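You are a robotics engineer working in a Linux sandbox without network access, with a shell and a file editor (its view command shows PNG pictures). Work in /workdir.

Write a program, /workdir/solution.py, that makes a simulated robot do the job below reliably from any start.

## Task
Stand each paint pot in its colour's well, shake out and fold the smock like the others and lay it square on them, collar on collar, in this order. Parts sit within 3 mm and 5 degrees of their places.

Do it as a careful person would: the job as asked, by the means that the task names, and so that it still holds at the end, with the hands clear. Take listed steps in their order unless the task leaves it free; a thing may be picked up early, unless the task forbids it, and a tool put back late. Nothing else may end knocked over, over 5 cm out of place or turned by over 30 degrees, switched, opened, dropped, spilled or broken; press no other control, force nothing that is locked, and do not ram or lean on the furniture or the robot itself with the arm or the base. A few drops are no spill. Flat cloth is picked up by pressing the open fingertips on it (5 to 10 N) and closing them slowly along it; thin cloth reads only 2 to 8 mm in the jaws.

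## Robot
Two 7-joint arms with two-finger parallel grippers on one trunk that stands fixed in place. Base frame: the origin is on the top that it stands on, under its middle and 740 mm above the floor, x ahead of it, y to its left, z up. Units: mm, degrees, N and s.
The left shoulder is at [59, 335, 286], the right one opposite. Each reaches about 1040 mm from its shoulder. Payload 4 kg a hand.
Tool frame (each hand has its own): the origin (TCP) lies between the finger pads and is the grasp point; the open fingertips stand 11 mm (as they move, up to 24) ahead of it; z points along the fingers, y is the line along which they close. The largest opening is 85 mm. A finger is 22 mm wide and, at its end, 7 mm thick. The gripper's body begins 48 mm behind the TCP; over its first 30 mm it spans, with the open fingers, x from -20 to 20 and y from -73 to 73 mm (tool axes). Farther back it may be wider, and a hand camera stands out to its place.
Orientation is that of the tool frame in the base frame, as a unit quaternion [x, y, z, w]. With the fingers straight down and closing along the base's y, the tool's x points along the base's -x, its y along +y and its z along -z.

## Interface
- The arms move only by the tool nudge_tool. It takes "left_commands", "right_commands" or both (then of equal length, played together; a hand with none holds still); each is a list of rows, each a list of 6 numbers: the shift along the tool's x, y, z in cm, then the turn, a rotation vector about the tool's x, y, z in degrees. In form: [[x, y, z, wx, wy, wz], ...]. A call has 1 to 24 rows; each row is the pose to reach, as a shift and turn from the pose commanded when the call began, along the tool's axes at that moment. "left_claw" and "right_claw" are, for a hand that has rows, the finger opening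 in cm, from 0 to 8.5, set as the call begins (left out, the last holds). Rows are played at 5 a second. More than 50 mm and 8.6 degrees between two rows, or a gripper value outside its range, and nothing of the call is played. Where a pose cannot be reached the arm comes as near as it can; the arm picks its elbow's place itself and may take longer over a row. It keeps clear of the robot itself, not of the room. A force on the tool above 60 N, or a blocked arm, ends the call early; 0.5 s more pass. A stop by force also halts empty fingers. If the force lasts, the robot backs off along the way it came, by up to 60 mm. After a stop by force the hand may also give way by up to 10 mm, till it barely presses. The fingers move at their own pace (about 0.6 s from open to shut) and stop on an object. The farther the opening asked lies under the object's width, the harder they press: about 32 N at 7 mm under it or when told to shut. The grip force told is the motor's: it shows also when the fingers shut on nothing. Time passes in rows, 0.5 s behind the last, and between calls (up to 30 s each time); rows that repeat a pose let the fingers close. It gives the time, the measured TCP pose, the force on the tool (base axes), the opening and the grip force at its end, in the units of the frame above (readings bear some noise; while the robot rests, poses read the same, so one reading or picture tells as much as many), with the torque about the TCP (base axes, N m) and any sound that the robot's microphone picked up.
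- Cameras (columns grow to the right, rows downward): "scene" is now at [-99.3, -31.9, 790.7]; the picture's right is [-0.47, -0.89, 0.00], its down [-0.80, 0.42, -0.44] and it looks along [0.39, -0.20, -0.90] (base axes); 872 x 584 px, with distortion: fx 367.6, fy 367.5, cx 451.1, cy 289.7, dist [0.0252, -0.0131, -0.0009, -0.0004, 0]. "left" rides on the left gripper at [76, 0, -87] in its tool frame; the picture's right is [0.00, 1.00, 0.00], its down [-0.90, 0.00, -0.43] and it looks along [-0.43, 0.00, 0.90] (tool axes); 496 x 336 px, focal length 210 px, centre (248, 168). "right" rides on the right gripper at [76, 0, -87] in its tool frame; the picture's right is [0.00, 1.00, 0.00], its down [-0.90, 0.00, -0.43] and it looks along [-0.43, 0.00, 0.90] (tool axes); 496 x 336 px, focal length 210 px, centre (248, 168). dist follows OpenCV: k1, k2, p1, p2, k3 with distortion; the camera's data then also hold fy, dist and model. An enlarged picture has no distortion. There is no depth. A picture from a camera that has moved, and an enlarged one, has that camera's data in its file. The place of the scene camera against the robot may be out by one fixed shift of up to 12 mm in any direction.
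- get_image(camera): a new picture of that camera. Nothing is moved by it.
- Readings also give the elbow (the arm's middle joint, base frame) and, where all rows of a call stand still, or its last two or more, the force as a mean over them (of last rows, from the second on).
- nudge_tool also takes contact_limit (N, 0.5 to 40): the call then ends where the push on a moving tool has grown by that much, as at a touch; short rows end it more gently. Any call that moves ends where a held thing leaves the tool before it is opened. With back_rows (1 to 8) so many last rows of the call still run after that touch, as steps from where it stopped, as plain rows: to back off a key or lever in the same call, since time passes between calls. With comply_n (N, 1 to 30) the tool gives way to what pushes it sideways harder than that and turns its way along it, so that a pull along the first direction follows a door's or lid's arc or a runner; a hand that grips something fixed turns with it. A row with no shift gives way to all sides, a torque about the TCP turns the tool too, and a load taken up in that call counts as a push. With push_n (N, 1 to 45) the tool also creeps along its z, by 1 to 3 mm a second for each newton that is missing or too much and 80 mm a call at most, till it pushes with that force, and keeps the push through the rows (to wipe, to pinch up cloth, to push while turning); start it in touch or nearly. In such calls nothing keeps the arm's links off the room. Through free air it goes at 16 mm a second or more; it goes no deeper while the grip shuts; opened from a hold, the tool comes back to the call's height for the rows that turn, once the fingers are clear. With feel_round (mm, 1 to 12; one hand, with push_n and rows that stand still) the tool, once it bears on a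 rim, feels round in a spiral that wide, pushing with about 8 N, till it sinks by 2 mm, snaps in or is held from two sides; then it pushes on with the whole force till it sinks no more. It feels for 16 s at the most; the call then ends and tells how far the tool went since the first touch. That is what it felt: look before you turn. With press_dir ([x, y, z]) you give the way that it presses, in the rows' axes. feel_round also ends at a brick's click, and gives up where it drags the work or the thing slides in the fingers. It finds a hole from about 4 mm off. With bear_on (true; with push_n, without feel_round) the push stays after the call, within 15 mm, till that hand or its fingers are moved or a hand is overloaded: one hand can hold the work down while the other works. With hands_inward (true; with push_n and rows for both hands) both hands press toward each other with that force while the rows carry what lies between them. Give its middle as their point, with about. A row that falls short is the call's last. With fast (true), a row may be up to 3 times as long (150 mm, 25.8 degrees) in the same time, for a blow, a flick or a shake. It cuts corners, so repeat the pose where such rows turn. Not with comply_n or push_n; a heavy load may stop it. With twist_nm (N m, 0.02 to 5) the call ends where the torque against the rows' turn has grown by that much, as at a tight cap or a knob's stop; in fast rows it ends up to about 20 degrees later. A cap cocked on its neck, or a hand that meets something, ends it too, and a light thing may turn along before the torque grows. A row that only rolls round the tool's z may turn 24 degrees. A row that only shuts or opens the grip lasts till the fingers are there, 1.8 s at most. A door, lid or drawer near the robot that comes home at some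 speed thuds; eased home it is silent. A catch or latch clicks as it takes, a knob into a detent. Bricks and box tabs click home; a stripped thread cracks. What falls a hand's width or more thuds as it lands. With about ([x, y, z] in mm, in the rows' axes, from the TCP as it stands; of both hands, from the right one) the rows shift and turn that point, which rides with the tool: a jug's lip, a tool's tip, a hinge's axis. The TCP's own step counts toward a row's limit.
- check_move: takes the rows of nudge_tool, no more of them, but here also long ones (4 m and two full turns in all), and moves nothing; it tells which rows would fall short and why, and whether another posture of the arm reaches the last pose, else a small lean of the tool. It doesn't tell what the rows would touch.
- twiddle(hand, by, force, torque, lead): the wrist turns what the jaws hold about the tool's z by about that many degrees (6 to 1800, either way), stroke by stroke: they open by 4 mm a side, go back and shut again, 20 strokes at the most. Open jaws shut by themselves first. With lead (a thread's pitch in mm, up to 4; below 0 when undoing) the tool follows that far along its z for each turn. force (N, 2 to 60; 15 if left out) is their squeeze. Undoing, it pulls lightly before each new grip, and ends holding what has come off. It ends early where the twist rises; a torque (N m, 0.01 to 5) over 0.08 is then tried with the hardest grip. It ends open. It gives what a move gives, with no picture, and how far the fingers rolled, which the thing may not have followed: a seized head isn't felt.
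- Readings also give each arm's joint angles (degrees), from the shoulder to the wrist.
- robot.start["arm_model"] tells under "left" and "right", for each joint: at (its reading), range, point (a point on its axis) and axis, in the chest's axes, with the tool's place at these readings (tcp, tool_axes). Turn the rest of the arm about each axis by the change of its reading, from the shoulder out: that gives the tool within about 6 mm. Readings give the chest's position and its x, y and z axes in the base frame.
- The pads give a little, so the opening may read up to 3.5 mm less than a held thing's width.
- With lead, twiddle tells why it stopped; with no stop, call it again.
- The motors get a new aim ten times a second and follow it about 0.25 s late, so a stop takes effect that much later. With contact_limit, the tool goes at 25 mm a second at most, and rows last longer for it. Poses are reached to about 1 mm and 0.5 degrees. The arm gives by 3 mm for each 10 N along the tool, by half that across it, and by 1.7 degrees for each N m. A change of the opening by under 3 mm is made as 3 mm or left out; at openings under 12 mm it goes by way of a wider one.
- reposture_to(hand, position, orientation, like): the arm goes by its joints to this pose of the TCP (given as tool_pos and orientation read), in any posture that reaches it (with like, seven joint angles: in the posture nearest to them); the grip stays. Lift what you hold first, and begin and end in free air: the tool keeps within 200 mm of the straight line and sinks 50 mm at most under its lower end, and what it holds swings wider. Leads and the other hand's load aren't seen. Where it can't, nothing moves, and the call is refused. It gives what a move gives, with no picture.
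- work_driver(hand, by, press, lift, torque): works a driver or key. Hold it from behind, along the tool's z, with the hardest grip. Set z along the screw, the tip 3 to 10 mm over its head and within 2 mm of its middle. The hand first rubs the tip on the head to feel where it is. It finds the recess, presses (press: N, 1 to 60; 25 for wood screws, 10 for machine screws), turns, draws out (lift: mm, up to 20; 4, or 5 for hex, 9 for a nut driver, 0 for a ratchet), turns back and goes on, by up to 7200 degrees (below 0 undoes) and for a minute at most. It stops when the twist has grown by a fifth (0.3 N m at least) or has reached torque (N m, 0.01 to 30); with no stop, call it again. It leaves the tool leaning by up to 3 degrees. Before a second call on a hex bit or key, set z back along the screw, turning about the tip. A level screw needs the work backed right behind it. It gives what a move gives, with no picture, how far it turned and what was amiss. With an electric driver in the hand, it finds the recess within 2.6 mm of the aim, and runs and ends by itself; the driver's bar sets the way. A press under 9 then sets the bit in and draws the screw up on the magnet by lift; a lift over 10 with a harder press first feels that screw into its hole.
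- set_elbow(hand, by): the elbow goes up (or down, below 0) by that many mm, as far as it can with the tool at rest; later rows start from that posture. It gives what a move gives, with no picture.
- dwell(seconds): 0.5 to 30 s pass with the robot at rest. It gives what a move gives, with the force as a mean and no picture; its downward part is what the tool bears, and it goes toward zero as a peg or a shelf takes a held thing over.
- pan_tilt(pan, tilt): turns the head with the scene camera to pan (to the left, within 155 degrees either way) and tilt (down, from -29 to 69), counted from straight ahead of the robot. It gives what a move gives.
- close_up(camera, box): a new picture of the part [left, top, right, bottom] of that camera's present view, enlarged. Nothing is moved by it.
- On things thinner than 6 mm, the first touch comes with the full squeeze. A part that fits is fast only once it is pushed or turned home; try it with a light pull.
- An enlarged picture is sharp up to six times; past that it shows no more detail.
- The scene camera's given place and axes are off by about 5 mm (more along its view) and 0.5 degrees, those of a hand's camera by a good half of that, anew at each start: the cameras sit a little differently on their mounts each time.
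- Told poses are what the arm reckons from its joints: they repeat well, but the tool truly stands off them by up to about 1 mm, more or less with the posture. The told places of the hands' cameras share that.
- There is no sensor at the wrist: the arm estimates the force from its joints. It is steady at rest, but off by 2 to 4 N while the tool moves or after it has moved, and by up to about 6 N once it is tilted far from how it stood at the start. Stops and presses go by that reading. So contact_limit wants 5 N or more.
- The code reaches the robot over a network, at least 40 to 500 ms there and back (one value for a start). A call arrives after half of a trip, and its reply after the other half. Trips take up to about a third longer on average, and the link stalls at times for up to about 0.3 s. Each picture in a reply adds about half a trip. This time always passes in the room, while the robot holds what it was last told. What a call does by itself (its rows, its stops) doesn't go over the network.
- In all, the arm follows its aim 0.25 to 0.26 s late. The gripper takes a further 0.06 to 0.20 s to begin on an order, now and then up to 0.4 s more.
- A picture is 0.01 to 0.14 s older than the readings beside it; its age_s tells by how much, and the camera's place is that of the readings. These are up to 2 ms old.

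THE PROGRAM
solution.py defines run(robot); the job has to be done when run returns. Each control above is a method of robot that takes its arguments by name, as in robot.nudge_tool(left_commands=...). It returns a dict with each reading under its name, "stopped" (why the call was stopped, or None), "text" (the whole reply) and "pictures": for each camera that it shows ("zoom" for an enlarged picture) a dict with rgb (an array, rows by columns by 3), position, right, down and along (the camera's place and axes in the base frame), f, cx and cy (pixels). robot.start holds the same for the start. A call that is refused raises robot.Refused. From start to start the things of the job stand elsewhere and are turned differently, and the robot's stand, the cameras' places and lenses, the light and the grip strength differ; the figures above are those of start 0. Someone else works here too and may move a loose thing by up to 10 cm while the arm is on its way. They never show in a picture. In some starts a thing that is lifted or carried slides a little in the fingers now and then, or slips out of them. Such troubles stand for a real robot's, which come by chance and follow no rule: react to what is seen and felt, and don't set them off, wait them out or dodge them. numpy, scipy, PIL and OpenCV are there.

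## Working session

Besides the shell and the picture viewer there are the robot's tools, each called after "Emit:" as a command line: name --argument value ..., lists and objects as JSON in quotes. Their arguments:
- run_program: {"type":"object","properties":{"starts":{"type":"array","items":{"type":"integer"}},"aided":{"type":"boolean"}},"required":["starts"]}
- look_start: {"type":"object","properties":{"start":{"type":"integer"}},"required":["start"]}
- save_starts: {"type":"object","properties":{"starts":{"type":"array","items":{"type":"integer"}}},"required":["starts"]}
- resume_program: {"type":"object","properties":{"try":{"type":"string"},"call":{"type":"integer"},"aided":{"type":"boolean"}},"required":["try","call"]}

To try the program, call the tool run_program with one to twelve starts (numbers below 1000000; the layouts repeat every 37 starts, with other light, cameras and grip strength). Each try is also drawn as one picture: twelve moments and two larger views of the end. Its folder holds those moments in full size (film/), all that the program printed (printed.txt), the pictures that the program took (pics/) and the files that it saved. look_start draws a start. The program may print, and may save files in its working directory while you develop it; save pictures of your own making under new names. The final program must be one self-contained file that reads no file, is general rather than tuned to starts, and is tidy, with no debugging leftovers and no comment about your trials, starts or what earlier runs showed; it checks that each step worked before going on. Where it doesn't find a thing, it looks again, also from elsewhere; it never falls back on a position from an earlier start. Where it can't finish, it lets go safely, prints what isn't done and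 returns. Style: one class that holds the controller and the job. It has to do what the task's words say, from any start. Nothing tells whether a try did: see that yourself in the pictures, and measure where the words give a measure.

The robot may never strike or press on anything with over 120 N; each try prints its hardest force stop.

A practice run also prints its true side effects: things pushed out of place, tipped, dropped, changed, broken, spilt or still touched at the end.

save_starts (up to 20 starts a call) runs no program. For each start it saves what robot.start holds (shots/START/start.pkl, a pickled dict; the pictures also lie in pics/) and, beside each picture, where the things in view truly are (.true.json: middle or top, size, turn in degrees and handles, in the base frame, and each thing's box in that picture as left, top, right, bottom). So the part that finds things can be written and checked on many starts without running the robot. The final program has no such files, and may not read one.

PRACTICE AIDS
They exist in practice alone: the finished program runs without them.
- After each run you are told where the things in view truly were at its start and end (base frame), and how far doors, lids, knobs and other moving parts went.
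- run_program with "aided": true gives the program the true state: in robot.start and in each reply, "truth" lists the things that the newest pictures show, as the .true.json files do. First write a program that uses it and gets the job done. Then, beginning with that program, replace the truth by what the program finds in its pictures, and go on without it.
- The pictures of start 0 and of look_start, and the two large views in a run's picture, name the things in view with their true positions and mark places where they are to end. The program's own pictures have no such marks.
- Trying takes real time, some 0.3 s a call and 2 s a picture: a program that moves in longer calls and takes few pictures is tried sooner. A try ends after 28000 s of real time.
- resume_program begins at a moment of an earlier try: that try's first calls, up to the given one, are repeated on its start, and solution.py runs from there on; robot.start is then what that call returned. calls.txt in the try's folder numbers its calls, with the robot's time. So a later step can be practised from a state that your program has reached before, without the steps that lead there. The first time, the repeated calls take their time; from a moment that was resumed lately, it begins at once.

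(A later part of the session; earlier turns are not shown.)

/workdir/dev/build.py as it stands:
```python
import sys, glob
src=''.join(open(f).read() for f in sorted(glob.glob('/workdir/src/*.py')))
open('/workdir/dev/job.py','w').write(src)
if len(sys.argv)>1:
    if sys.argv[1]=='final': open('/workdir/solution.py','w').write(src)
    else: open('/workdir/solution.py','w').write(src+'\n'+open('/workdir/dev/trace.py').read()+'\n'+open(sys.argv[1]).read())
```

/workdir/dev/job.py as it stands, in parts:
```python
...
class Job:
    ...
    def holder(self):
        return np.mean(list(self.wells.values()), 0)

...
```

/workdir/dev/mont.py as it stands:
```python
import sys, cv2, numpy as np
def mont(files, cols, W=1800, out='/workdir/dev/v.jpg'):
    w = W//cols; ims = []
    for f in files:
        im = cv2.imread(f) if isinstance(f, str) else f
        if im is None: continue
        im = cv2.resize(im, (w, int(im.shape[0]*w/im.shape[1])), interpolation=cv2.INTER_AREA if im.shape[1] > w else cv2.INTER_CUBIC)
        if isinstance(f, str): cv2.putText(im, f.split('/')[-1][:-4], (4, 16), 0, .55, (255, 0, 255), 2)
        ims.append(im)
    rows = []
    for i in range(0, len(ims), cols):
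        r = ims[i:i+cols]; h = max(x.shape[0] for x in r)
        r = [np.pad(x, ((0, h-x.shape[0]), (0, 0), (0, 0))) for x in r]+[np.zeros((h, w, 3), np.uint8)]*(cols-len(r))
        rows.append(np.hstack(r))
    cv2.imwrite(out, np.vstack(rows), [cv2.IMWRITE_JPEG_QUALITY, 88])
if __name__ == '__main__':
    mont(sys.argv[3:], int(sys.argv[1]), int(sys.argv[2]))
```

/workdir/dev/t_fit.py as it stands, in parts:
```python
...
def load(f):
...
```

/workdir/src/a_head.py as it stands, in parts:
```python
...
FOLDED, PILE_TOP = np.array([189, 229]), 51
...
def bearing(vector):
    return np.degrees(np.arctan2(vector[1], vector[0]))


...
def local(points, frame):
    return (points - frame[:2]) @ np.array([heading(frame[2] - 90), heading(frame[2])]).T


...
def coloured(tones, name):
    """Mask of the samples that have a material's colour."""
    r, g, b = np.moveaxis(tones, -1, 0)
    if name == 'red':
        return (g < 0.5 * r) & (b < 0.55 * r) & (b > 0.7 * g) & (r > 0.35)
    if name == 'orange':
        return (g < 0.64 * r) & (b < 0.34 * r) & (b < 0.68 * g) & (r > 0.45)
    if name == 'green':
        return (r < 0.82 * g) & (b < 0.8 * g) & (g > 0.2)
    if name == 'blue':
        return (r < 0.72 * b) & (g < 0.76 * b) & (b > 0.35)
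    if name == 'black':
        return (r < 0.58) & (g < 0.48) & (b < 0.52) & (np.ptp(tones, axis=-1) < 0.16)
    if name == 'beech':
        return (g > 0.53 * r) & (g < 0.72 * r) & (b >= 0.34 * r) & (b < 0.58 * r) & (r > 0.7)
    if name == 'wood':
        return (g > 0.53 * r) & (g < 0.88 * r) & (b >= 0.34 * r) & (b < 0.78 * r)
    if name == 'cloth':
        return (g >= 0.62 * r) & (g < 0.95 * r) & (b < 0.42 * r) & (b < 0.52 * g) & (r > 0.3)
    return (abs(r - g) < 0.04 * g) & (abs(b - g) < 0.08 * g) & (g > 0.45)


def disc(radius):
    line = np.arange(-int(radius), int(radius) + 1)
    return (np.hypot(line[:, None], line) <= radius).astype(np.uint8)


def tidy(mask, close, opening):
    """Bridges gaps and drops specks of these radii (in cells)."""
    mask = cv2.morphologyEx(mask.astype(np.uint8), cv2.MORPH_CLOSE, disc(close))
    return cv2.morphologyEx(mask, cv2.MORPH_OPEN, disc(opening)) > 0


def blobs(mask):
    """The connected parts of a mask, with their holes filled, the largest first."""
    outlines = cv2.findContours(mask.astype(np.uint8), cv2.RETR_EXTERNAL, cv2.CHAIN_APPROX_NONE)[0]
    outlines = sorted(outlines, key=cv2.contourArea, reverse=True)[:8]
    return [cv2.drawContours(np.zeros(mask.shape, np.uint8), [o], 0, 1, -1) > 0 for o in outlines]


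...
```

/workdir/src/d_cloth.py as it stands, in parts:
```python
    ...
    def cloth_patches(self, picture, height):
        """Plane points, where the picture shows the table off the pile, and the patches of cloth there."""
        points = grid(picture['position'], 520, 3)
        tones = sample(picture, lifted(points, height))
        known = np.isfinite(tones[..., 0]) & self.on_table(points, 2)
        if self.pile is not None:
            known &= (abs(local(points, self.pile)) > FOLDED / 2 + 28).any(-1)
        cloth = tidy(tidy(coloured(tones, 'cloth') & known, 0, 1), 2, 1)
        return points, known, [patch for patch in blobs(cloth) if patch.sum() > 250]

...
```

```bash
cd /workdir; cat src/c_pots.py
```

```text
    # ---------------------------------------------------------------- finding pots and wells

    def find_wells(self, picture):
        """The rough middle of each coloured well that the picture shows in the beech holder."""
        points = grid((300, 0), 500, 2)
        tones = sample(picture, lifted(points, HOLDER_TOP))
        beech = (coloured(tones, 'beech') & self.on_table(points, 20)).astype(np.float32)
        near = cv2.filter2D(beech, -1, disc(45) / disc(45).sum())
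        holder = norm(points - points.reshape(-1, 2)[near.argmax()]) < 130
        inner = np.pad(disc(12), 4).astype(np.float32)
        outer = disc(16) - np.pad(disc(13), 3).astype(np.float32)
        surround = cv2.filter2D(beech, -1, outer / outer.sum())
        wells = {}
        for colour in COLOURS:
            mask = tidy(coloured(tones, colour), 2, 1).astype(np.float32)
            score = (cv2.filter2D(mask, -1, inner / inner.sum() - outer / outer.sum()) + surround / 2) * holder
            if score.max() > 0.8:
                wells[colour] = points.reshape(-1, 2)[score.argmax()]
        return wells

    def find_pots(self, picture):
        """The rough middle of each pot that the picture shows outside its well."""
        middle = np.mean(list(self.wells.values()), 0)
        points = grid(middle, 600, 2.5)
        tones = sample(picture, lifted(points, 28))
        free = self.on_table(points, -45)
        for well in self.wells.values():
            free &= norm(points - well) > RING_RADIUS + 7
        pots = {}
        for colour in set(COLOURS) - self.seated:
            found = [points[b] for b in blobs(tidy(coloured(tones, colour) & free, 5, 3))]
            found = [p.mean(0) for p in found if 100 < len(p) < 620 and norm(p - p.mean(0)).max() < 52]
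            found = [p for p in found if norm(p - [-30, 0]) > 115]
            if found:
                pots[colour] = min(found, key=lambda p: norm(p - self.pots.get(colour, middle)))
        return pots

    def survey(self):
        """Finds the table and the wells with the head camera, turning it if need be; true if found."""
        for view in (None, (0, 60), (-30, 55), (25, 55)):
            if view:
                self.call('pan_tilt', pan=view[0], tilt=view[1])
            picture = self.look('scene')
            if self.find_table(picture):
                self.wells = self.find_wells(picture)
                if len(self.wells) == len(COLOURS):
                    return True
        return False

    def holder(self):
        return np.mean(list(self.wells.values()), 0)

    def ring(self, picture, colour):
        """The middle of a well's ring in a close view, or None."""
        centre, clearness = fit_circle(picture, np.r_[self.wells[colour], HOLDER_TOP], 8, [HOLE_RADIUS, RING_RADIUS])
        inside = coloured(sample(picture, lifted(grid(centre, 16, 2), HOLDER_TOP)), colour)
        self.note('ring', colour, centre, round(clearness, 2), inside.mean().round(2))
        return centre[:2] if clearness > 0.4 and inside.mean() > 0.25 else None

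    def calibrate(self, hand):
        """Finds how a hand's camera sits on its mount, and the wells, from three views of the holder."""
        rough = self.holder()
        outward = bearing(rough - self.shoulder[hand][:2])
        sightings = []
        for turn, height in ((-75, 280), (0, 400), (75, 280), (0, 250)):
            self.travel(hand, self.view_pose(hand, np.r_[self.holder(), HOLDER_TOP], height, outward + turn), 85)
            picture = self.look(hand)
            self.wells.update(self.find_wells(picture))
            picture = self.enlarge(hand, picture, np.r_[self.holder(), HOLDER_TOP], 100)
            rings = {colour: self.ring(picture, colour) for colour in COLOURS}
            sightings += [(picture, COLOURS.index(colour), project(picture, np.r_[centre, HOLDER_TOP]))
                          for colour, centre in rings.items() if centre is not None]

        def misfit(unknown):
            wells = lifted(unknown[6:].reshape(-1, 2), HOLDER_TOP)
            off = [(project(self.corrected(picture, unknown[:6]), wells[index]) - pixel) / picture['f'] * 260
                   for picture, index, pixel in sightings]
            return np.concatenate(off + [unknown[:3] / 30, unknown[3:6] / 3])

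        if len(sightings) < 10 or len({index for _, index, _ in sightings}) < len(COLOURS):
            return False
        fit = least_squares(misfit, np.r_[np.zeros(6), np.ravel([self.wells[c] for c in COLOURS])],
                            loss='cauchy', f_scale=0.5)
        self.wells = dict(zip(COLOURS, fit.x[6:].reshape(-1, 2)))
        if not self.mount_error:
            self.scene_shift = np.r_[self.holder() - rough, 0]
            self.far += self.scene_shift[:2] @ self.forward
        self.mount_error[hand] = fit.x[:6]
        self.note('calibrate', hand, len(sightings), fit.x, np.abs(fit.fun[:-6]).max(), self.scene_shift)
        return True

    def hover(self, hand, point, yaw=None, carrying=False):
        """Brings a hand's camera straight over a point, facing a way that keeps the point in view."""
        outward = bearing(point - self.shoulder[hand][:2])
        yaws = [outward + turn for turn in (0, 50, -50, 90, -90, 130, -130)]
        if yaw is not None:
            yaws.insert(0, yaw)
        poses = [self.camera_pose(hand, point, 215, angle, 5) for angle in yaws]
        poses = [p for p in poses if p[4:] @ heading(p[3]) > 0 and norm(p[:2]) > 125] or poses
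        self.travel(hand, min(poses, key=lambda p: max(norm(p[4:]), 12)), None if carrying else 85, CARRY_HEIGHT)
        return self.look(hand)

    def measure_pot(self, hand, colour):
        """A pot's middle and, if it lies, the heading of its lid; None if it isn't where it was seen."""
        guess = self.pots[colour]
        for _ in range(4):
            picture = self.hover(hand, guess)
            points = grid(guess, 150, 1.5)
            mask = coloured(sample(picture, lifted(points, 35)), colour) & self.on_table(points, -45)
            mask &= norm(points - self.wells[colour]) > RING_RADIUS + 4
            found = [points[b] for b in blobs(tidy(tidy(mask, 1, 3), 7, 5))]
            found = [p.mean(0) for p in found if 200 < len(p) < 2200]
            guess = min(found, key=lambda p: norm(p - guess), default=guess)
            if norm(guess - picture['position'][:2]) < 13:
                zoom = self.enlarge(hand, picture, np.r_[guess, 35], 45)
                lid, roundness = fit_circle(zoom, np.r_[guess, POT_HEIGHT + 5], 8 if found else 18, [LID_RADIUS], True)
                barrel, straightness = fit_lying_pot(zoom, guess)
                self.note('pot', colour, lid, round(roundness, 2), barrel, round(straightness, 2))
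                if max(roundness, straightness) < 0.5:
                    return None
                around = sample(zoom, lifted(grid(guess, 32, 4), 0))
                on_wood = coloured(around, 'wood').sum() > coloured(around, 'table').sum() and self.on_table(guess, 40)
                if roundness < straightness:
                    return np.r_[barrel[:2], LID_RADIUS + BOARD_TOP * on_wood], barrel[3]
                foot = min((0, BOARD_TOP, HOLDER_TOP)[int(on_wood):], key=lambda z: abs(z + POT_HEIGHT - lid[2]))
                return np.r_[lid[:2], foot + POT_HEIGHT / 2], None
        return None

    # ---------------------------------------------------------------- moving pots

    def room(self, p, opening, colour):
        """How far the hand at a pose stays from the mast and from all pots but one."""
        half = opening / 2
        hand = [[x, side * y, z] for side in (-1, 1) for x, y, z in (
            (-11, half + 3, -1), (11, half + 3, -1), (0, half + 14, -9), (-11, half + 14, -9), (11, half + 14, -9),
            (0, half + 22, -35), (0, 60, -72), (95, 20, -99), (60, 20, -99), (-55, 20, -106), (80, 45, -150))]
        points = p[:3] + hand @ axes(p).T
        others = [self.wells[c] if c in self.seated else self.pots.get(c) for c in COLOURS if c != colour]
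        gaps = [np.maximum(norm(points[:, :2] - other) - LID_RADIUS, points[:, 2] - 58).min()
                for other in others if other is not None]
        return min(gaps + [norm(points[:, :2]).min() - 75])

    def best_pose(self, hand, colour, point, pitch, yaws, opening):
        """Of the poses with the pads on a point, the one with most room and least twist, and its cost."""
        best = (np.inf, None)
        for yaw in yaws:
            p = pose(point, point[2], yaw, heading(yaw) * pitch)
            p[:3] += PAD_TO_TIP * axes(p)[:, 2]
            roll = abs(self.posture(hand, p)[3])
            if roll < 150 and self.in_reach(hand, p) and self.in_reach(hand, p + [0, 0, 70, 0, 0, 0]):
                cost = roll / 30 + 3 * max(0, 9 - self.room(p, opening, colour))
                cost += sum(60 for h, q in self.blocked if h == hand and self.stride(p, q, 30, 22) < 1)
                best = min(best, (cost, p), key=lambda option: option[0])
        return best

    def free_spots(self, colour):
        """Bare places on the table, with room to turn a pot, that both arms reach."""
        spots = grid(self.holder(), 420, 35).reshape(-1, 2)
        beside = abs((spots - self.holder()) @ self.leftward)
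        good = self.on_table(spots, 110) & (beside > 210) & (beside < 360) & (norm(spots) > 270)
        good &= (spots - self.holder()) @ self.forward > -60
        for other in set(self.pots) - self.seated - {colour}:
            good &= norm(spots - self.pots[other]) > 160
        return sorted(spots[good], key=lambda spot: norm(spot - [330, 0]))[:4]

    @staticmethod
    def righting_grip(middle, lid):
        """Pad point, pitch and yaws of the slanted grip from which a lying pot can be turned upright."""
        return np.r_[middle[:2] + 12 * heading(lid), LID_RADIUS + 3], -35, [lid]

    def routes(self, hand, colour, middle, lid):
        """Ways to bring a pot nearer to its well: cost, pick and place pose, width, and whether it is the well."""
        around = np.arange(0, 360, 15)
        spots = self.free_spots(colour)
        pitches = (0, 10, -10, 20, -20, 30)
        legs = []
        if lid is None:
            for pitch in pitches:
                pick = (middle + [0, 0, PAD_HEIGHT - POT_HEIGHT / 2], pitch, around, 38)
                legs.append((0, pick, (np.r_[self.wells[colour], WELL_FLOOR + PAD_HEIGHT], pitch, around), True))
                legs += [(40, pick, (np.r_[spot, PAD_HEIGHT], pitch, around), False) for spot in spots[:1]]
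        else:
            for spot in spots[:2]:
                fit = np.array([self.best_pose(hand, colour, *self.righting_grip(spot, a), 48)[0] < 9 for a in around])
                headings = around[fit & np.roll(fit, 1) & np.roll(fit, -1)]
                for pitch, turn in itertools.product(pitches, (0, 90, 180, 270)):
                    height = LID_RADIUS + 5 + abs(pitch) / 6
                    width = POT_HEIGHT if turn % 180 else 37
                    pick = (middle + [0, 0, height - LID_RADIUS], pitch, [lid + turn], width)
                    legs.append((width, pick, (np.r_[spot, height], pitch, headings + turn), False))
            if middle[2] < LID_RADIUS + 1 and norm(middle[:2] - self.holder()) > 190:
                pick = (*self.righting_grip(middle, lid), 38)
                legs += [(0, pick, (np.r_[spot, POT_HEIGHT / 2 + 12], 55, around), False) for spot in spots]
        for cost, (pads, pitch, yaws, width), place, home in legs:
            first = self.best_pose(hand, colour, pads, pitch, yaws, width + 10)
            second = self.best_pose(hand, colour, *place, width + 8)
            yield cost + abs(pitch) / 3 + first[0] + second[0], first[1], second[1], width, home

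    def take_pot(self, hand, pick, width):
        """Grips a pot and lifts it; true if it is in the fingers."""
        back = -axes(pick)[:, 2]
        above = pick + np.r_[back * 45, 0, 0, 0]
        if not (self.travel(hand, above, width + 12, CARRY_HEIGHT) and self.move({hand: pick}, step=12)):
            self.blocked.append((hand, pick))
            return False
        self.grip({hand: width - 9}, 2)
        return (abs(self.width(hand) - width) < 5
                and self.move({hand: pose(pick, CARRY_HEIGHT, pick[3], pick[4:])}, step=25)
                and abs(self.width(hand) - width) < 5)

    def holds_pot(self, hand):
        return self.width(hand) > 32

    def lower(self, hand, place, gap):
        """Lowers a held pot, slowly over the last gap, till it bears; gives how far above the place that is."""
        above = place + [0, 0, gap, 0, 0, 0]
        if self.travel(hand, above + [0, 0, 15, 0, 0, 0], height=CARRY_HEIGHT) and self.move({hand: above}, step=8, rest=1):
            self.move({hand: place - [0, 0, 6, 0, 0, 0]}, step=3, contact_limit=6)
        elif self.holds_pot(hand):
            self.blocked.append((hand, place))
        return self.where(hand)[2] - place[2]

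    def let_go(self, hand, opening):
        """Opens the fingers a little and draws them back along their own axis."""
        here = self.where(hand)
        self.grip({hand: opening}, 2)
        clear = here - np.r_[axes(here)[:, 2] * 40, 0, 0, 0]
        self.move({hand: [clear, pose(clear, max(clear[2], CARRY_HEIGHT), clear[3], clear[4:])]}, step=30)

    def aim_pot(self, hand, colour, place, slack):
        """The place pose set right by a look at the well and at the held pot; None if the pot has slid."""
        picture = self.hover(hand, self.wells[colour], place[3], True)
        if not self.holds_pot(hand):
            return None
        self.wells[colour] = self.find_wells(picture).get(colour, self.wells[colour])
        centre = self.ring(self.enlarge(hand, picture, np.r_[self.wells[colour], HOLDER_TOP], 35), colour)
        if centre is None:
            return None
        self.wells[colour] = centre
        here = self.where(hand)
        upright = axes(place) @ axes(here).T
        frame = upright.T @ Rotation.from_euler('z', place[3], degrees=True).as_matrix()
        foot = here[:3] - PAD_TO_TIP * axes(here)[:, 2] - PAD_HEIGHT * frame[:, 2]
        shift, clearness = fit_held_pot(self.enlarge(hand, picture, foot + [0, 0, 25], 35), foot, frame)
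        self.note('held', colour, shift, round(clearness, 2))
        if clearness > 0.45:
            if norm(shift) > slack:
                return None
            foot = foot + frame[:, ::2] @ shift
        return np.r_[np.r_[centre, WELL_FLOOR] - upright @ (foot - here[:3]), place[3:]]

    def seat_pot(self, hand, colour, place, slack):
        """Lowers the held pot into its well, feeling for it if it meets the rim; true once it is in."""
        goal = self.aim_pot(hand, colour, place, slack)
        if goal is None:
            return False
        depth = HOLDER_TOP - WELL_FLOOR
        if self.lower(hand, goal, depth + 4) > depth - 2.5 and self.holds_pot(hand):
            self.note('rim', colour, self.where(hand) - goal)
            self.grip({hand: None}, 2, push_n=7, feel_round=3, press_dir=(-axes(goal)[2]).tolist())
        self.note('seat', colour, self.where(hand) - goal)
        self.wells[colour] = self.wells[colour] + (self.where(hand) - goal)[:2]
        return self.holds_pot(hand) and self.where(hand)[2] - goal[2] < depth - 2.5

    def put_aside(self, hand, colour, pick, tip_over):
        """Sets the held pot down on a free spot, upright or else so slanted that it comes to lie."""
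        pitch = pick[4:] @ heading(pick[3])
        height, pitch = (33, max(pitch, 0) + 62) if tip_over else (PAD_HEIGHT, pitch)
        options = [self.best_pose(hand, colour, np.r_[spot, height], pitch, np.arange(0, 360, 15), 50)
                   for spot in self.free_spots(colour)]
        cost, place = min(options, key=lambda option: option[0], default=(np.inf, None))
        self.lower(hand, pick if cost == np.inf else place, 20)

    def stands_in_well(self, hand, colour):
        """Looks from a slant, which tells a pot in the well from an empty well or one on its rim."""
        top, yaw = np.r_[self.wells[colour], WELL_FLOOR + POT_HEIGHT], self.where(hand)[3]
        self.travel(hand, self.camera_pose(hand, top[:2] + 70 * heading(yaw), 240, yaw), height=CARRY_HEIGHT)
        lid, roundness = fit_circle(self.enlarge(hand, self.look(hand), top, 40), top, 4, [LID_RADIUS], True)
        self.note('seated', colour, lid - top, round(roundness, 2))
        return roundness > 0.4 and norm(lid[:2] - top[:2]) < 6 and abs(lid[2] - top[2]) < 6

    def look_for_pots(self):
        """Parks both hands and looks for the pots, with the head and then from above with the hands."""
        for hand in HANDS:
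            self.park(hand)
        self.pots = self.find_pots(self.look('scene'))
        for hand, ahead, aside in (('left', 120, 200), ('right', 120, -200), ('right', -60, -60)):
            if len(self.pots) + len(self.seated) < len(COLOURS):
                point = self.holder() + self.spot(ahead, aside)
                self.travel(hand, self.view_pose(hand, np.r_[point, 0], 520, bearing(self.forward)), 85)
                self.pots = {**self.find_pots(self.look(hand)), **self.pots}
                self.park(hand)

    def advance_pot(self, colour, earlier_moves):
        """Takes a pot one move nearer to its well; false if it has to be looked for again."""
        def cheapest(hand, middle, lid):
            route = min(self.routes(hand, colour, middle, lid), key=lambda r: r[0], default=(np.inf,))
            return (route[0] + 4 * (hand != self.last_hand), hand) + route[1:]

        hand = min(cheapest(h, np.r_[self.pots[colour], 27], None) for h in HANDS)[1]
        for _ in HANDS:
            self.park(OTHER[hand])
            found = self.measure_pot(hand, colour)
            if not found:
                return False
            self.last_hand, self.pots[colour] = hand, found[0][:2]
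            cost, hand, *route = min(cheapest(h, *found) for h in HANDS)
            if hand == self.last_hand:
                break
        self.note('route', colour, cost, hand, route)
        if cost == np.inf or hand != self.last_hand:
            return False
        pick, place, width, home = route
        if not self.take_pot(hand, pick, width):
            if self.holds_pot(hand):
                self.lower(hand, pick, 5)
            self.let_go(hand, width + 12)
            return False
        if found[1] is None:
            self.lid_width = max(self.lid_width, self.width(hand))
        upside_down = found[1] is None and self.width(hand) < self.lid_width - 1.6
        if home and not upside_down and self.seat_pot(hand, colour, place, 4 + earlier_moves):
            self.let_go(hand, 46)
            if self.stands_in_well(hand, colour):
                self.seated.add(colour)
                del self.pots[colour]
            return colour in self.seated
        if self.holds_pot(hand) and (home or upside_down):
            self.put_aside(hand, colour, pick, upside_down)
        elif self.holds_pot(hand):
            self.lower(hand, place, 14)
        arrived, here = self.holds_pot(hand), self.where(hand)
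        self.pots[colour] = (here[:3] - PAD_TO_TIP * axes(here)[:, 2])[:2]
        self.let_go(hand, width + 14)
        return arrived

    def stand_pots(self):
        """Stands every pot in its well; true if all are there."""
        for hand in HANDS:
            self.park(OTHER[hand])
            if not (self.calibrate(hand) or self.calibrate(hand)):
                return False
        self.look_for_pots()
        moves = dict.fromkeys(COLOURS, 0)
        while waiting := [c for c in self.pots if moves[c] < 10]:
            colour = min(waiting, key=lambda c: (not 0 < moves[c] < 5, norm(self.pots[c] - self.holder())))
            if not self.advance_pot(colour, moves[colour]):
                self.look_for_pots()
            moves[colour] += 1
        return len(self.seated) == len(COLOURS)
```

```bash
cd /workdir; cat dev/k.py dev/t_fit.py dev/t_sat.py; ls runs | tail -20; ls runs/029_start20
```

```text
import sys,glob,pickle,cv2
from mont import mont
ims=[]
for pat in sys.argv[3:]:
    for f in sorted(glob.glob('/workdir/runs/'+pat+'.pkl')):
        p=pickle.load(open(f,'rb'))
        if 'rgb' not in p: continue
        im=p['rgb'][...,::-1].copy()
        if im.shape[1]==872: im=im[20:356,250:746].copy()
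        cv2.putText(im,f.split('_start')[1][:-4],(4,22),0,.7*im.shape[1]/496,(255,0,255),2); ims.append(im)
mont(ims,int(sys.argv[1]),int(sys.argv[2]))
import sys,glob,pickle,time
sys.path.insert(0,'/workdir/dev')
from job import *
from mont import mont
np.set_printoptions(precision=0,suppress=True,linewidth=200)
def load(f):
    p=pickle.load(open(f,'rb'))
    run=f.rsplit('/',1)[0]
    memos=sorted(glob.glob(run+'/memo_*.pkl'))
    j=Job.__new__(Job); j.__dict__.update(pickle.load(open(memos[-1],'rb'))); j.state=p['state']
    cam='right'
    t=cv2.GaussianBlur(p['rgb'].astype(np.float32),(0,0),.7)/p['table'][cam]
    if p['rgb'].shape[:2]==(336,496) and abs(p['f']-210)<15: t[int(CLEAR_ROWS*len(t)):]=np.nan
    p['tones']=t
    return j,p
def view(j,p,centre,reach=330,z=8,step=1.2):
    a=np.arange(reach,-reach,-step)
    pts=centre+a[:,None,None]*j.forward+a[None,:,None]*j.leftward
    uv=project(p,lifted(pts,z)).astype(np.float32)
    im=cv2.remap(p['rgb'][...,::-1],uv[...,0],uv[...,1],cv2.INTER_CUBIC)
    px=lambda q:np.stack([(reach-(q-centre)@j.leftward)/step,(reach-(q-centre)@j.forward)/step],-1).round().astype(np.int32)
    return im,px
def dense(P,n=12):
    return np.vstack([np.linspace(a,b,n) for a,b in zip(P,np.roll(P,-1,0))])
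FULL=np.vstack([HALF_OUTLINE,HALF_OUTLINE[::-1]*[-1,1]])
if __name__=='__main__':
    ims=[]
    for pat in sys.argv[3:]:
      for f in sorted(glob.glob('/workdir/runs/'+pat+'.pkl')):
        j,p=load(f)
        points,known,patches=j.cloth_patches(p,8); cloth=patches[0]
        t=time.time()
        o=outline_of(points,known,cloth)
        frame,crease,misfit=fit_smock(o,long_sides(points[cloth]))
        print(f[14:],frame,np.array(crease),round(misfit,1),round(time.time()-t,1),'area',cloth.sum()*9//100)
        im,px=view(j,p,points[cloth].mean(0))
        q=placed(dense(FULL),frame); m,past=mirrored(q,*crease); q=np.where(past[:,None]>0,m,q)
        for a in px(o): cv2.circle(im,tuple(a),1,(255,0,0),-1)
        for a in px(q): cv2.circle(im,tuple(a),2,(0,0,255),-1)
        for t in p['truth'] or []:
            if 'own_corners' in t:
                for a in px(np.array(t['own_corners'])[:,:2]): cv2.circle(im,tuple(a),5,(0,255,0),2)
        cv2.putText(im,f.split('runs/')[1][:-4].replace('_start','/')+f' {misfit:.1f}',(4,22),0,.7,(255,0,255),2); ims.append(im)
    mont(ims,int(sys.argv[1]),int(sys.argv[2]))
from t_fit import *
ims=[]
for pat in sys.argv[1:]:
  for f in sorted(glob.glob('/workdir/runs/'+pat+'.pkl')):
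    j,p=load(f); t=cv2.GaussianBlur(p['rgb'].astype(np.float32),(0,0),.7)/p['table']['right']
    r,g,b=np.moveaxis(t,-1,0)
    s=1-2*b/(r+g)
    core=coloured(t,'cloth')
    print(f[14:],p['table']['right'],np.round(np.median(t[core],0)*100),np.round(np.percentile(s[core],[5,50,95])*100))
    ims.append(cv2.applyColorMap((np.clip(s,0,1)*255).astype(np.uint8)[:200],cv2.COLORMAP_TURBO))
mont(ims,3,1500)
026_start0
026_start10
026_start13
026_start17
026_start24
026_start28
026_start30
026_start8
027_start24
027_start8
028_start1
028_start20
028_start22
028_start34
028_start6
028_start9
029_start20
029_start22
029_start6
029_start9
148_pile.pkl
153_smock.pkl
162_tail.pkl
171_hang.pkl
177_smock.pkl
calls.txt
film
film.png
log.txt
memo_146.pkl
memo_165.pkl
memo_178.pkl
pics
printed.txt
solution.py
```

View /workdir/start0/pics/000_scene.png

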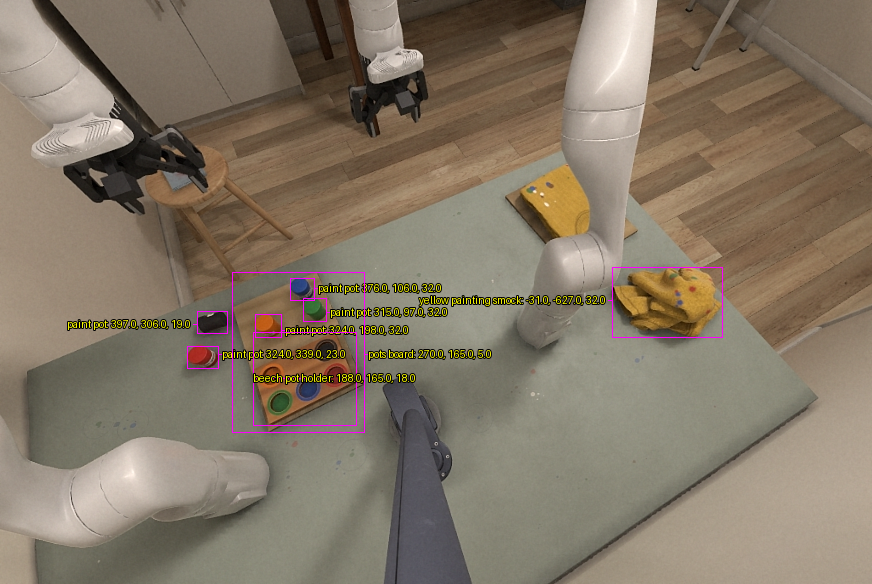

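```bash
cd /workdir/dev; python build.py; python t_fit.py 4 1800 '029_start20/177*' '029_start22/19*smock' '029_start6/16*smock' '029_start9/16*smock'; python k.py 4 1800 '029_start*/*pile' >/dev/null; cp v.jpg v1.jpg; python t_fit.py 4 1800 '029_start20/177*' '029_start22/19*smock' '029_start6/16*smock' '029_start9/16*smock' >/dev/null; cat ../runs/029_start20/printed.txt; cat mont.py
```

```text
029_start20/177_smock.pkl [ 25. -59. 316.] [-137. -180.] 4.6 0.5 area 832
029_start22/196_smock.pkl [  31. -291.  311.] [-160. -184.] 5.9 0.4 area 756
029_start6/162_smock.pkl [ 202. -229.  364.] [ -88. -133.] 6.1 0.4 area 822
029_start9/166_smock.pkl [ 93. -24. 316.] [-181. -176.] 4.5 0.4 area 924
pots True
pile True [ 299.9 -535.7  177.5] (np.float64(58.715053905964226), np.float64(-415.46876062928817), np.float64(326.4286733438053))
ends True
import sys, cv2, numpy as np
def mont(files, cols, W=1800, out='/workdir/dev/v.jpg'):
    w = W//cols; ims = []
    for f in files:
        im = cv2.imread(f) if isinstance(f, str) else f
        if im is None: continue
        im = cv2.resize(im, (w, int(im.shape[0]*w/im.shape[1])), interpolation=cv2.INTER_AREA if im.shape[1] > w else cv2.INTER_CUBIC)
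        if isinstance(f, str): cv2.putText(im, f.split('/')[-1][:-4], (4, 16), 0, .55, (255, 0, 255), 2)
        ims.append(im)
    rows = []
    for i in range(0, len(ims), cols):
        r = ims[i:i+cols]; h = max(x.shape[0] for x in r)
        r = [np.pad(x, ((0, h-x.shape[0]), (0, 0), (0, 0))) for x in r]+[np.zeros((h, w, 3), np.uint8)]*(cols-len(r))
        rows.append(np.hstack(r))
    cv2.imwrite(out, np.vstack(rows), [cv2.IMWRITE_JPEG_QUALITY, 88])
if __name__ == '__main__':
    mont(sys.argv[3:], int(sys.argv[1]), int(sys.argv[2]))
```

View /workdir/dev/v.jpg

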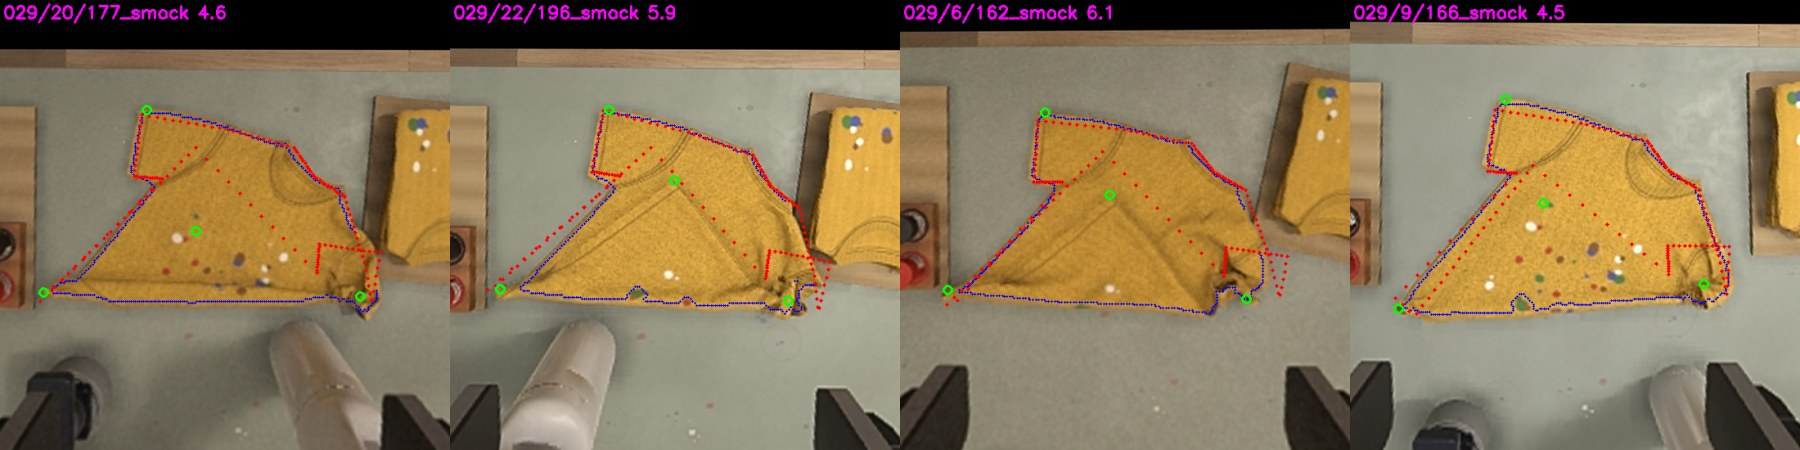

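View /workdir/dev/v1.jpg

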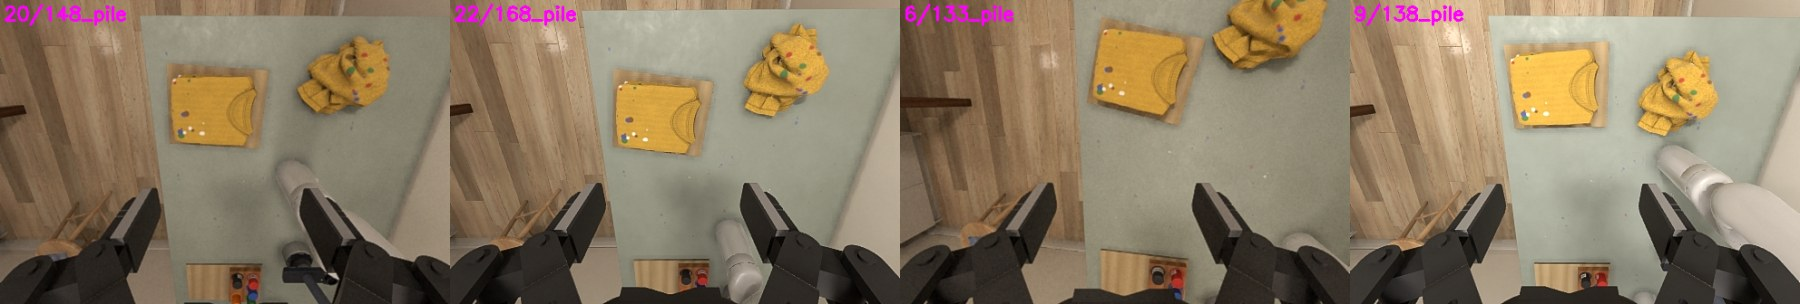

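```bash
cd /workdir; python - <<'E'
import pickle,json,glob
p=pickle.load(open('runs/029_start20/177_smock.pkl','rb'))
for t in p['truth']: print(t)
import cv2
for f in sorted(glob.glob('runs/029_start20/pics/*zoom*.png'))[:3]: print(f,cv2.imread(f).shape)
E
tail -42 runs/029_start20/log.txt
```

```text
{'name': 'paint pot', 'centre': [160.0, 106.0, 40.0], 'size': [38.0, 38.0, 45.0], 'yaw': -18.0, 'tilt': 0, 'foot_top_z': [17.0, 62.0]}
{'name': 'paint pot', 'centre': [159.0, 165.0, 40.0], 'size': [38.0, 38.0, 45.0], 'yaw': -146.0, 'tilt': 0, 'foot_top_z': [17.0, 62.0]}
{'name': 'paint pot', 'centre': [161.0, 223.0, 40.0], 'size': [38.0, 38.0, 45.0], 'yaw': 175.0, 'tilt': 0, 'foot_top_z': [17.0, 62.0]}
{'name': 'paint pot', 'centre': [220.0, 105.0, 40.0], 'size': [38.0, 38.0, 45.0], 'yaw': -103.0, 'tilt': 0, 'foot_top_z': [17.0, 62.0]}
{'name': 'paint pot', 'centre': [221.0, 222.0, 40.0], 'size': [38.0, 38.0, 45.0], 'yaw': 165.0, 'tilt': 0, 'foot_top_z': [17.0, 62.0]}
{'name': 'yellow painting smock', 'centre': [216.0, -215.0, 7.0], 'corners': [[416.0, -88.0, 7.0], [143.0, 46.0, 16.0], [130.0, -434.0, 15.0], [308.0, -394.0, 4.0]], 'top_z': 45.0, 'own_corners': [[151.0, 51.0, 12.0], [241.0, -172.0, 1.0], [145.0, -413.0, 35.0], [418.0, -100.0, 6.0]], 'lies_open': 0.63, 'neck': [329.0, -344.0, 2.0]}
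{'name': 'pots board', 'centre': [270.0, 165.0, 5.0], 'size': [200.0, 300.0, 9.0], 'yaw': 90.0, 'tilt': 0, 'foot_top_z': [0.0, 9.0]}
runs/029_start20/pics/008_zoom.png (336, 496, 3)
runs/029_start20/pics/012_zoom.png (336, 496, 3)
runs/029_start20/pics/017_zoom.png (336, 496, 3)
      L n=13 [335.  -18.3 331.2 -90.1  -0.   -4.9] w=85.3 F=[-0.1, -2.2, -0.1] q=[59, 15, 14, 81, -7, 81, 45]
[162] get_image left real=1.6/341
[163] nudge_tool  real=23.3/364 t=244.6  left_claw=4.5
      L n=10 [447.3 -96.9   6.6 -89.6  -0.1  -0.1] w=45.1 F=[0.3, -0.7, 0.6] q=[54, 53, 12, 78, -13, 51, 51]
[164] nudge_tool  real=8.1/372 t=245.8  push_n=7
      L n=3 [447.4 -97.3   1.7 -89.6  -0.1  -0.2] w=45.1 F=[1.0, -1.4, 4.1] q=[54, 53, 12, 78, -13, 50, 51]
[165] nudge_tool  real=10.1/382 t=248.0  left_claw=0.0 push_n=7
      L n=2 [446.5 -99.3   4.2 -90.    0.1  -0.4] w=4.3 F=[-1.3, -0.5, 6.9] q=[54, 53, 12, 78, -13, 50, 51]
[166] nudge_tool  real=10.1/392 t=250.3  
      L n=4 [447.4 -98.5 145.3 -89.6  -0.1   0.2] w=4.3 F=[-0.2, -1.9, 0.1] q=[55, 43, 15, 69, -11, 70, 49]
      R n=4 [ 325.9 -397.7  200.9  -90.     0.1   -0.1] w=4.3 F=[-1.1, 0.0, -0.2] q=[-19, 2, -4, 122, 0, 57, -76]
[167] nudge_tool  real=18.1/410 t=253.5  
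      L n=12 [529.2 -17.2 420.4 -68.    7.8  -5.7] w=4.3 F=[-0.5, -0.4, 0.0] q=[43, 34, 20, 35, -13, 102, 37]
      R n=12 [ 529.3 -377.9  419.7  -67.8   -0.3    0. ] w=4.3 F=[-1.6, 0.0, 0.4] q=[-11, 24, -11, 51, 4, 106, -65]
[168] nudge_tool  real=17.7/428 t=256.9 stopped in row 11 (left hand): the force on the tool changed by as much as was asked; the commanded pose now lies on the row's line, as far along as the tool got contact_limit=5
      L n=15 [529.3  38.9 420.4 -68.    4.2  -3. ] w=4.3 F=[1.7, -3.6, 0.2] q=[38, 33, 20, 36, -12, 107, 42]
      R n=15 [ 529.7 -432.4  419.5  -67.8   -0.3    0.2] w=4.3 F=[-1.2, 3.5, 1.1] q=[-17, 26, -9, 48, 4, 106, -58]
   SHORT {'left': array([529.3,  73.7, 420. , -67.8,   0. ,   0. ]), 'right': array([ 529.3, -466.3,  420. ,  -67.8,    0. ,    0. ])}
[169] nudge_tool  real=4.5/433 t=257.8  
      L n=1 [529.3  34.3 420.1 -67.5   4.9  -3. ] w=4.3 F=[-0.2, -2.7, -0.1] q=[39, 33, 20, 37, -12, 106, 41]
      R n=1 [ 528.9 -426.9  419.9  -67.8    0.1    0.1] w=4.3 F=[-0.8, 1.8, 0.4] q=[-16, 25, -9, 49, 4, 106, -59]
[170] nudge_tool  real=22.8/455 t=261.3  fast=True
      L n=11 [529.6  35.1 420.  -67.8   4.8  -2.8] w=4.3 F=[0.9, -4.4, 0.4] q=[39, 33, 20, 36, -12, 106, 41]
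      R n=11 [ 529.7 -427.   419.5  -67.8    0.1    0.1] w=4.3 F=[-1.4, 2.3, -0.3] q=[-15, 25, -7, 49, 3, 106, -58]
NOTE span 461.2727856983274
[171] get_image scene real=2.2/457
[172] nudge_tool  real=31.8/489 t=266.4  
      L n=21 [147.6  34.1  13.6 -67.8   0.3   0.2] w=4.3 F=[0.6, -1.8, 1.4] q=[79, 31, 7, 132, -11, 18, 5]
      R n=21 [ 148.7 -411.4   13.1  -67.8  -20.6   18.6] w=4.3 F=[-0.5, -0.2, 3.8] q=[-42, 37, 1, 139, -1, 32, -24]
[173] nudge_tool  real=8.3/498 t=267.8  left_claw=3.0 right_claw=3.0
      L n=2 [148.5  33.9  13.5 -67.8   0.1   0.2] w=30.5 F=[-0.2, -1.6, 1.1] q=[79, 31, 7, 132, -11, 18, 6]
      R n=2 [ 146.8 -409.8   13.7  -67.8  -20.8   18.7] w=30.5 F=[-2.0, 1.2, 3.4] q=[-42, 37, 1, 139, -1, 32, -24]
[174] nudge_tool  real=5.5/503 t=269.0  
      L n=3 [148.5  34.8 124.3 -68.   -0.1  -0.1] w=30.5 F=[-0.1, -2.3, 1.0] q=[85, 14, 14, 125, -5, 41, 1]
      R n=3 [ 148.8 -410.9  122.7  -67.8  -20.3   18.4] w=30.5 F=[-1.1, 0.1, -1.5] q=[-41, 16, 2, 134, 0, 58, -25]
[175] nudge_tool  real=5.5/509 t=273.0  left_claw=8.5
      L n=13 [476.2 359.3 330.7   4.5   0.1   0. ] w=85.3 F=[-0.2, -1.0, 0.1] q=[34, 18, 54, 82, -15, 87, 15]
[176] nudge_tool  real=2.1/511 t=276.4  right_claw=8.5
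      R n=14 [ 258.9 -196.2  442.9    0.2    4.9    0.1] w=84.8 F=[-0.6, -0.1, 0.1] q=[-16, -15, -34, 87, -7, 101, -19]
[177] get_image right real=1.0/512
[178] nudge_tool  real=0.5/512 t=277.4  
      R n=1 [ 259.  -196.6  442.5    0.1    4.8    0.2] w=84.8 F=[-0.8, -0.1, 0.4] q=[-16, -15, -34, 87, -7, 101, -19]
```

```bash
cd /workdir; python - <<'E'
import re
s=open('src/a_head.py').read()
s=s.replace("""    if name == 'cloth':
        return (g >= 0.62 * r) & (g < 0.95 * r) & (b < 0.42 * r) & (b < 0.52 * g) & (r > 0.3)
""","")
s=s.replace('''def blobs(mask):''','''def yellow(tones):
    """Mask of the cloth in a grid of colours; against wood it has to be the stronger in colour."""
    r, g, b = np.moveaxis(tones, -1, 0)
    strength = 1 - 2 * b / (r + g + 1e-3)
    wood = cv2.dilate(tidy((strength > 0.16) & (strength < 0.45), 0, 3).astype(np.uint8), disc(3))
    return (strength > 0.31 + 0.16 * wood) & (g > 0.64 * r) & (g < 0.98 * r) & (r > 0.2)


def blobs(mask):''')
open('src/a_head.py','w').write(s)
s=open('src/d_cloth.py').read()
s=s.replace("""        if self.pile is not None:
            known &= (abs(local(points, self.pile)) > FOLDED / 2 + 28).any(-1)
        cloth = tidy(tidy(coloured(tones, 'cloth') & known, 0, 1), 2, 1)
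""","""        known &= (abs(local(points, np.r_[self.holder(), bearing(self.forward)])) > [98, 70]).any(-1)
        if self.pile is not None:
            known &= (abs(local(points, self.pile)) > FOLDED / 2 + 20).any(-1)
        cloth = tidy(tidy(yellow(tones) & known, 0, 1), 3, 1)
""")
open('src/d_cloth.py','w').write(s)
E
cd dev; python build.py; python t_fit.py 4 1800 '029_start*/*smock' 
```

```text
029_start20/153_smock.pkl [-356. -567.    5.] [-531. -265.] 11.5 0.5 area 290
029_start20/177_smock.pkl [ 22. -66. 318.] [-134. -180.] 4.0 0.4 area 903
029_start22/173_smock.pkl [-319. -992.   39.] [-572. -231.] 11.8 0.5 area 296
029_start22/196_smock.pkl [  23. -309.  315.] [-152. -183.] 4.5 0.4 area 840
029_start6/137_smock.pkl [ 826. -858.  116.] [-264. -159.] 12.0 0.5 area 293
029_start6/162_smock.pkl [ 202. -224.  364.] [-107. -137.] 4.5 0.4 area 894
029_start9/140_smock.pkl [-232. -562.   24.] [-418. -246.] 11.6 0.5 area 306
029_start9/166_smock.pkl [ 95. -32. 319.] [-172. -175.] 3.7 0.4 area 1007
```

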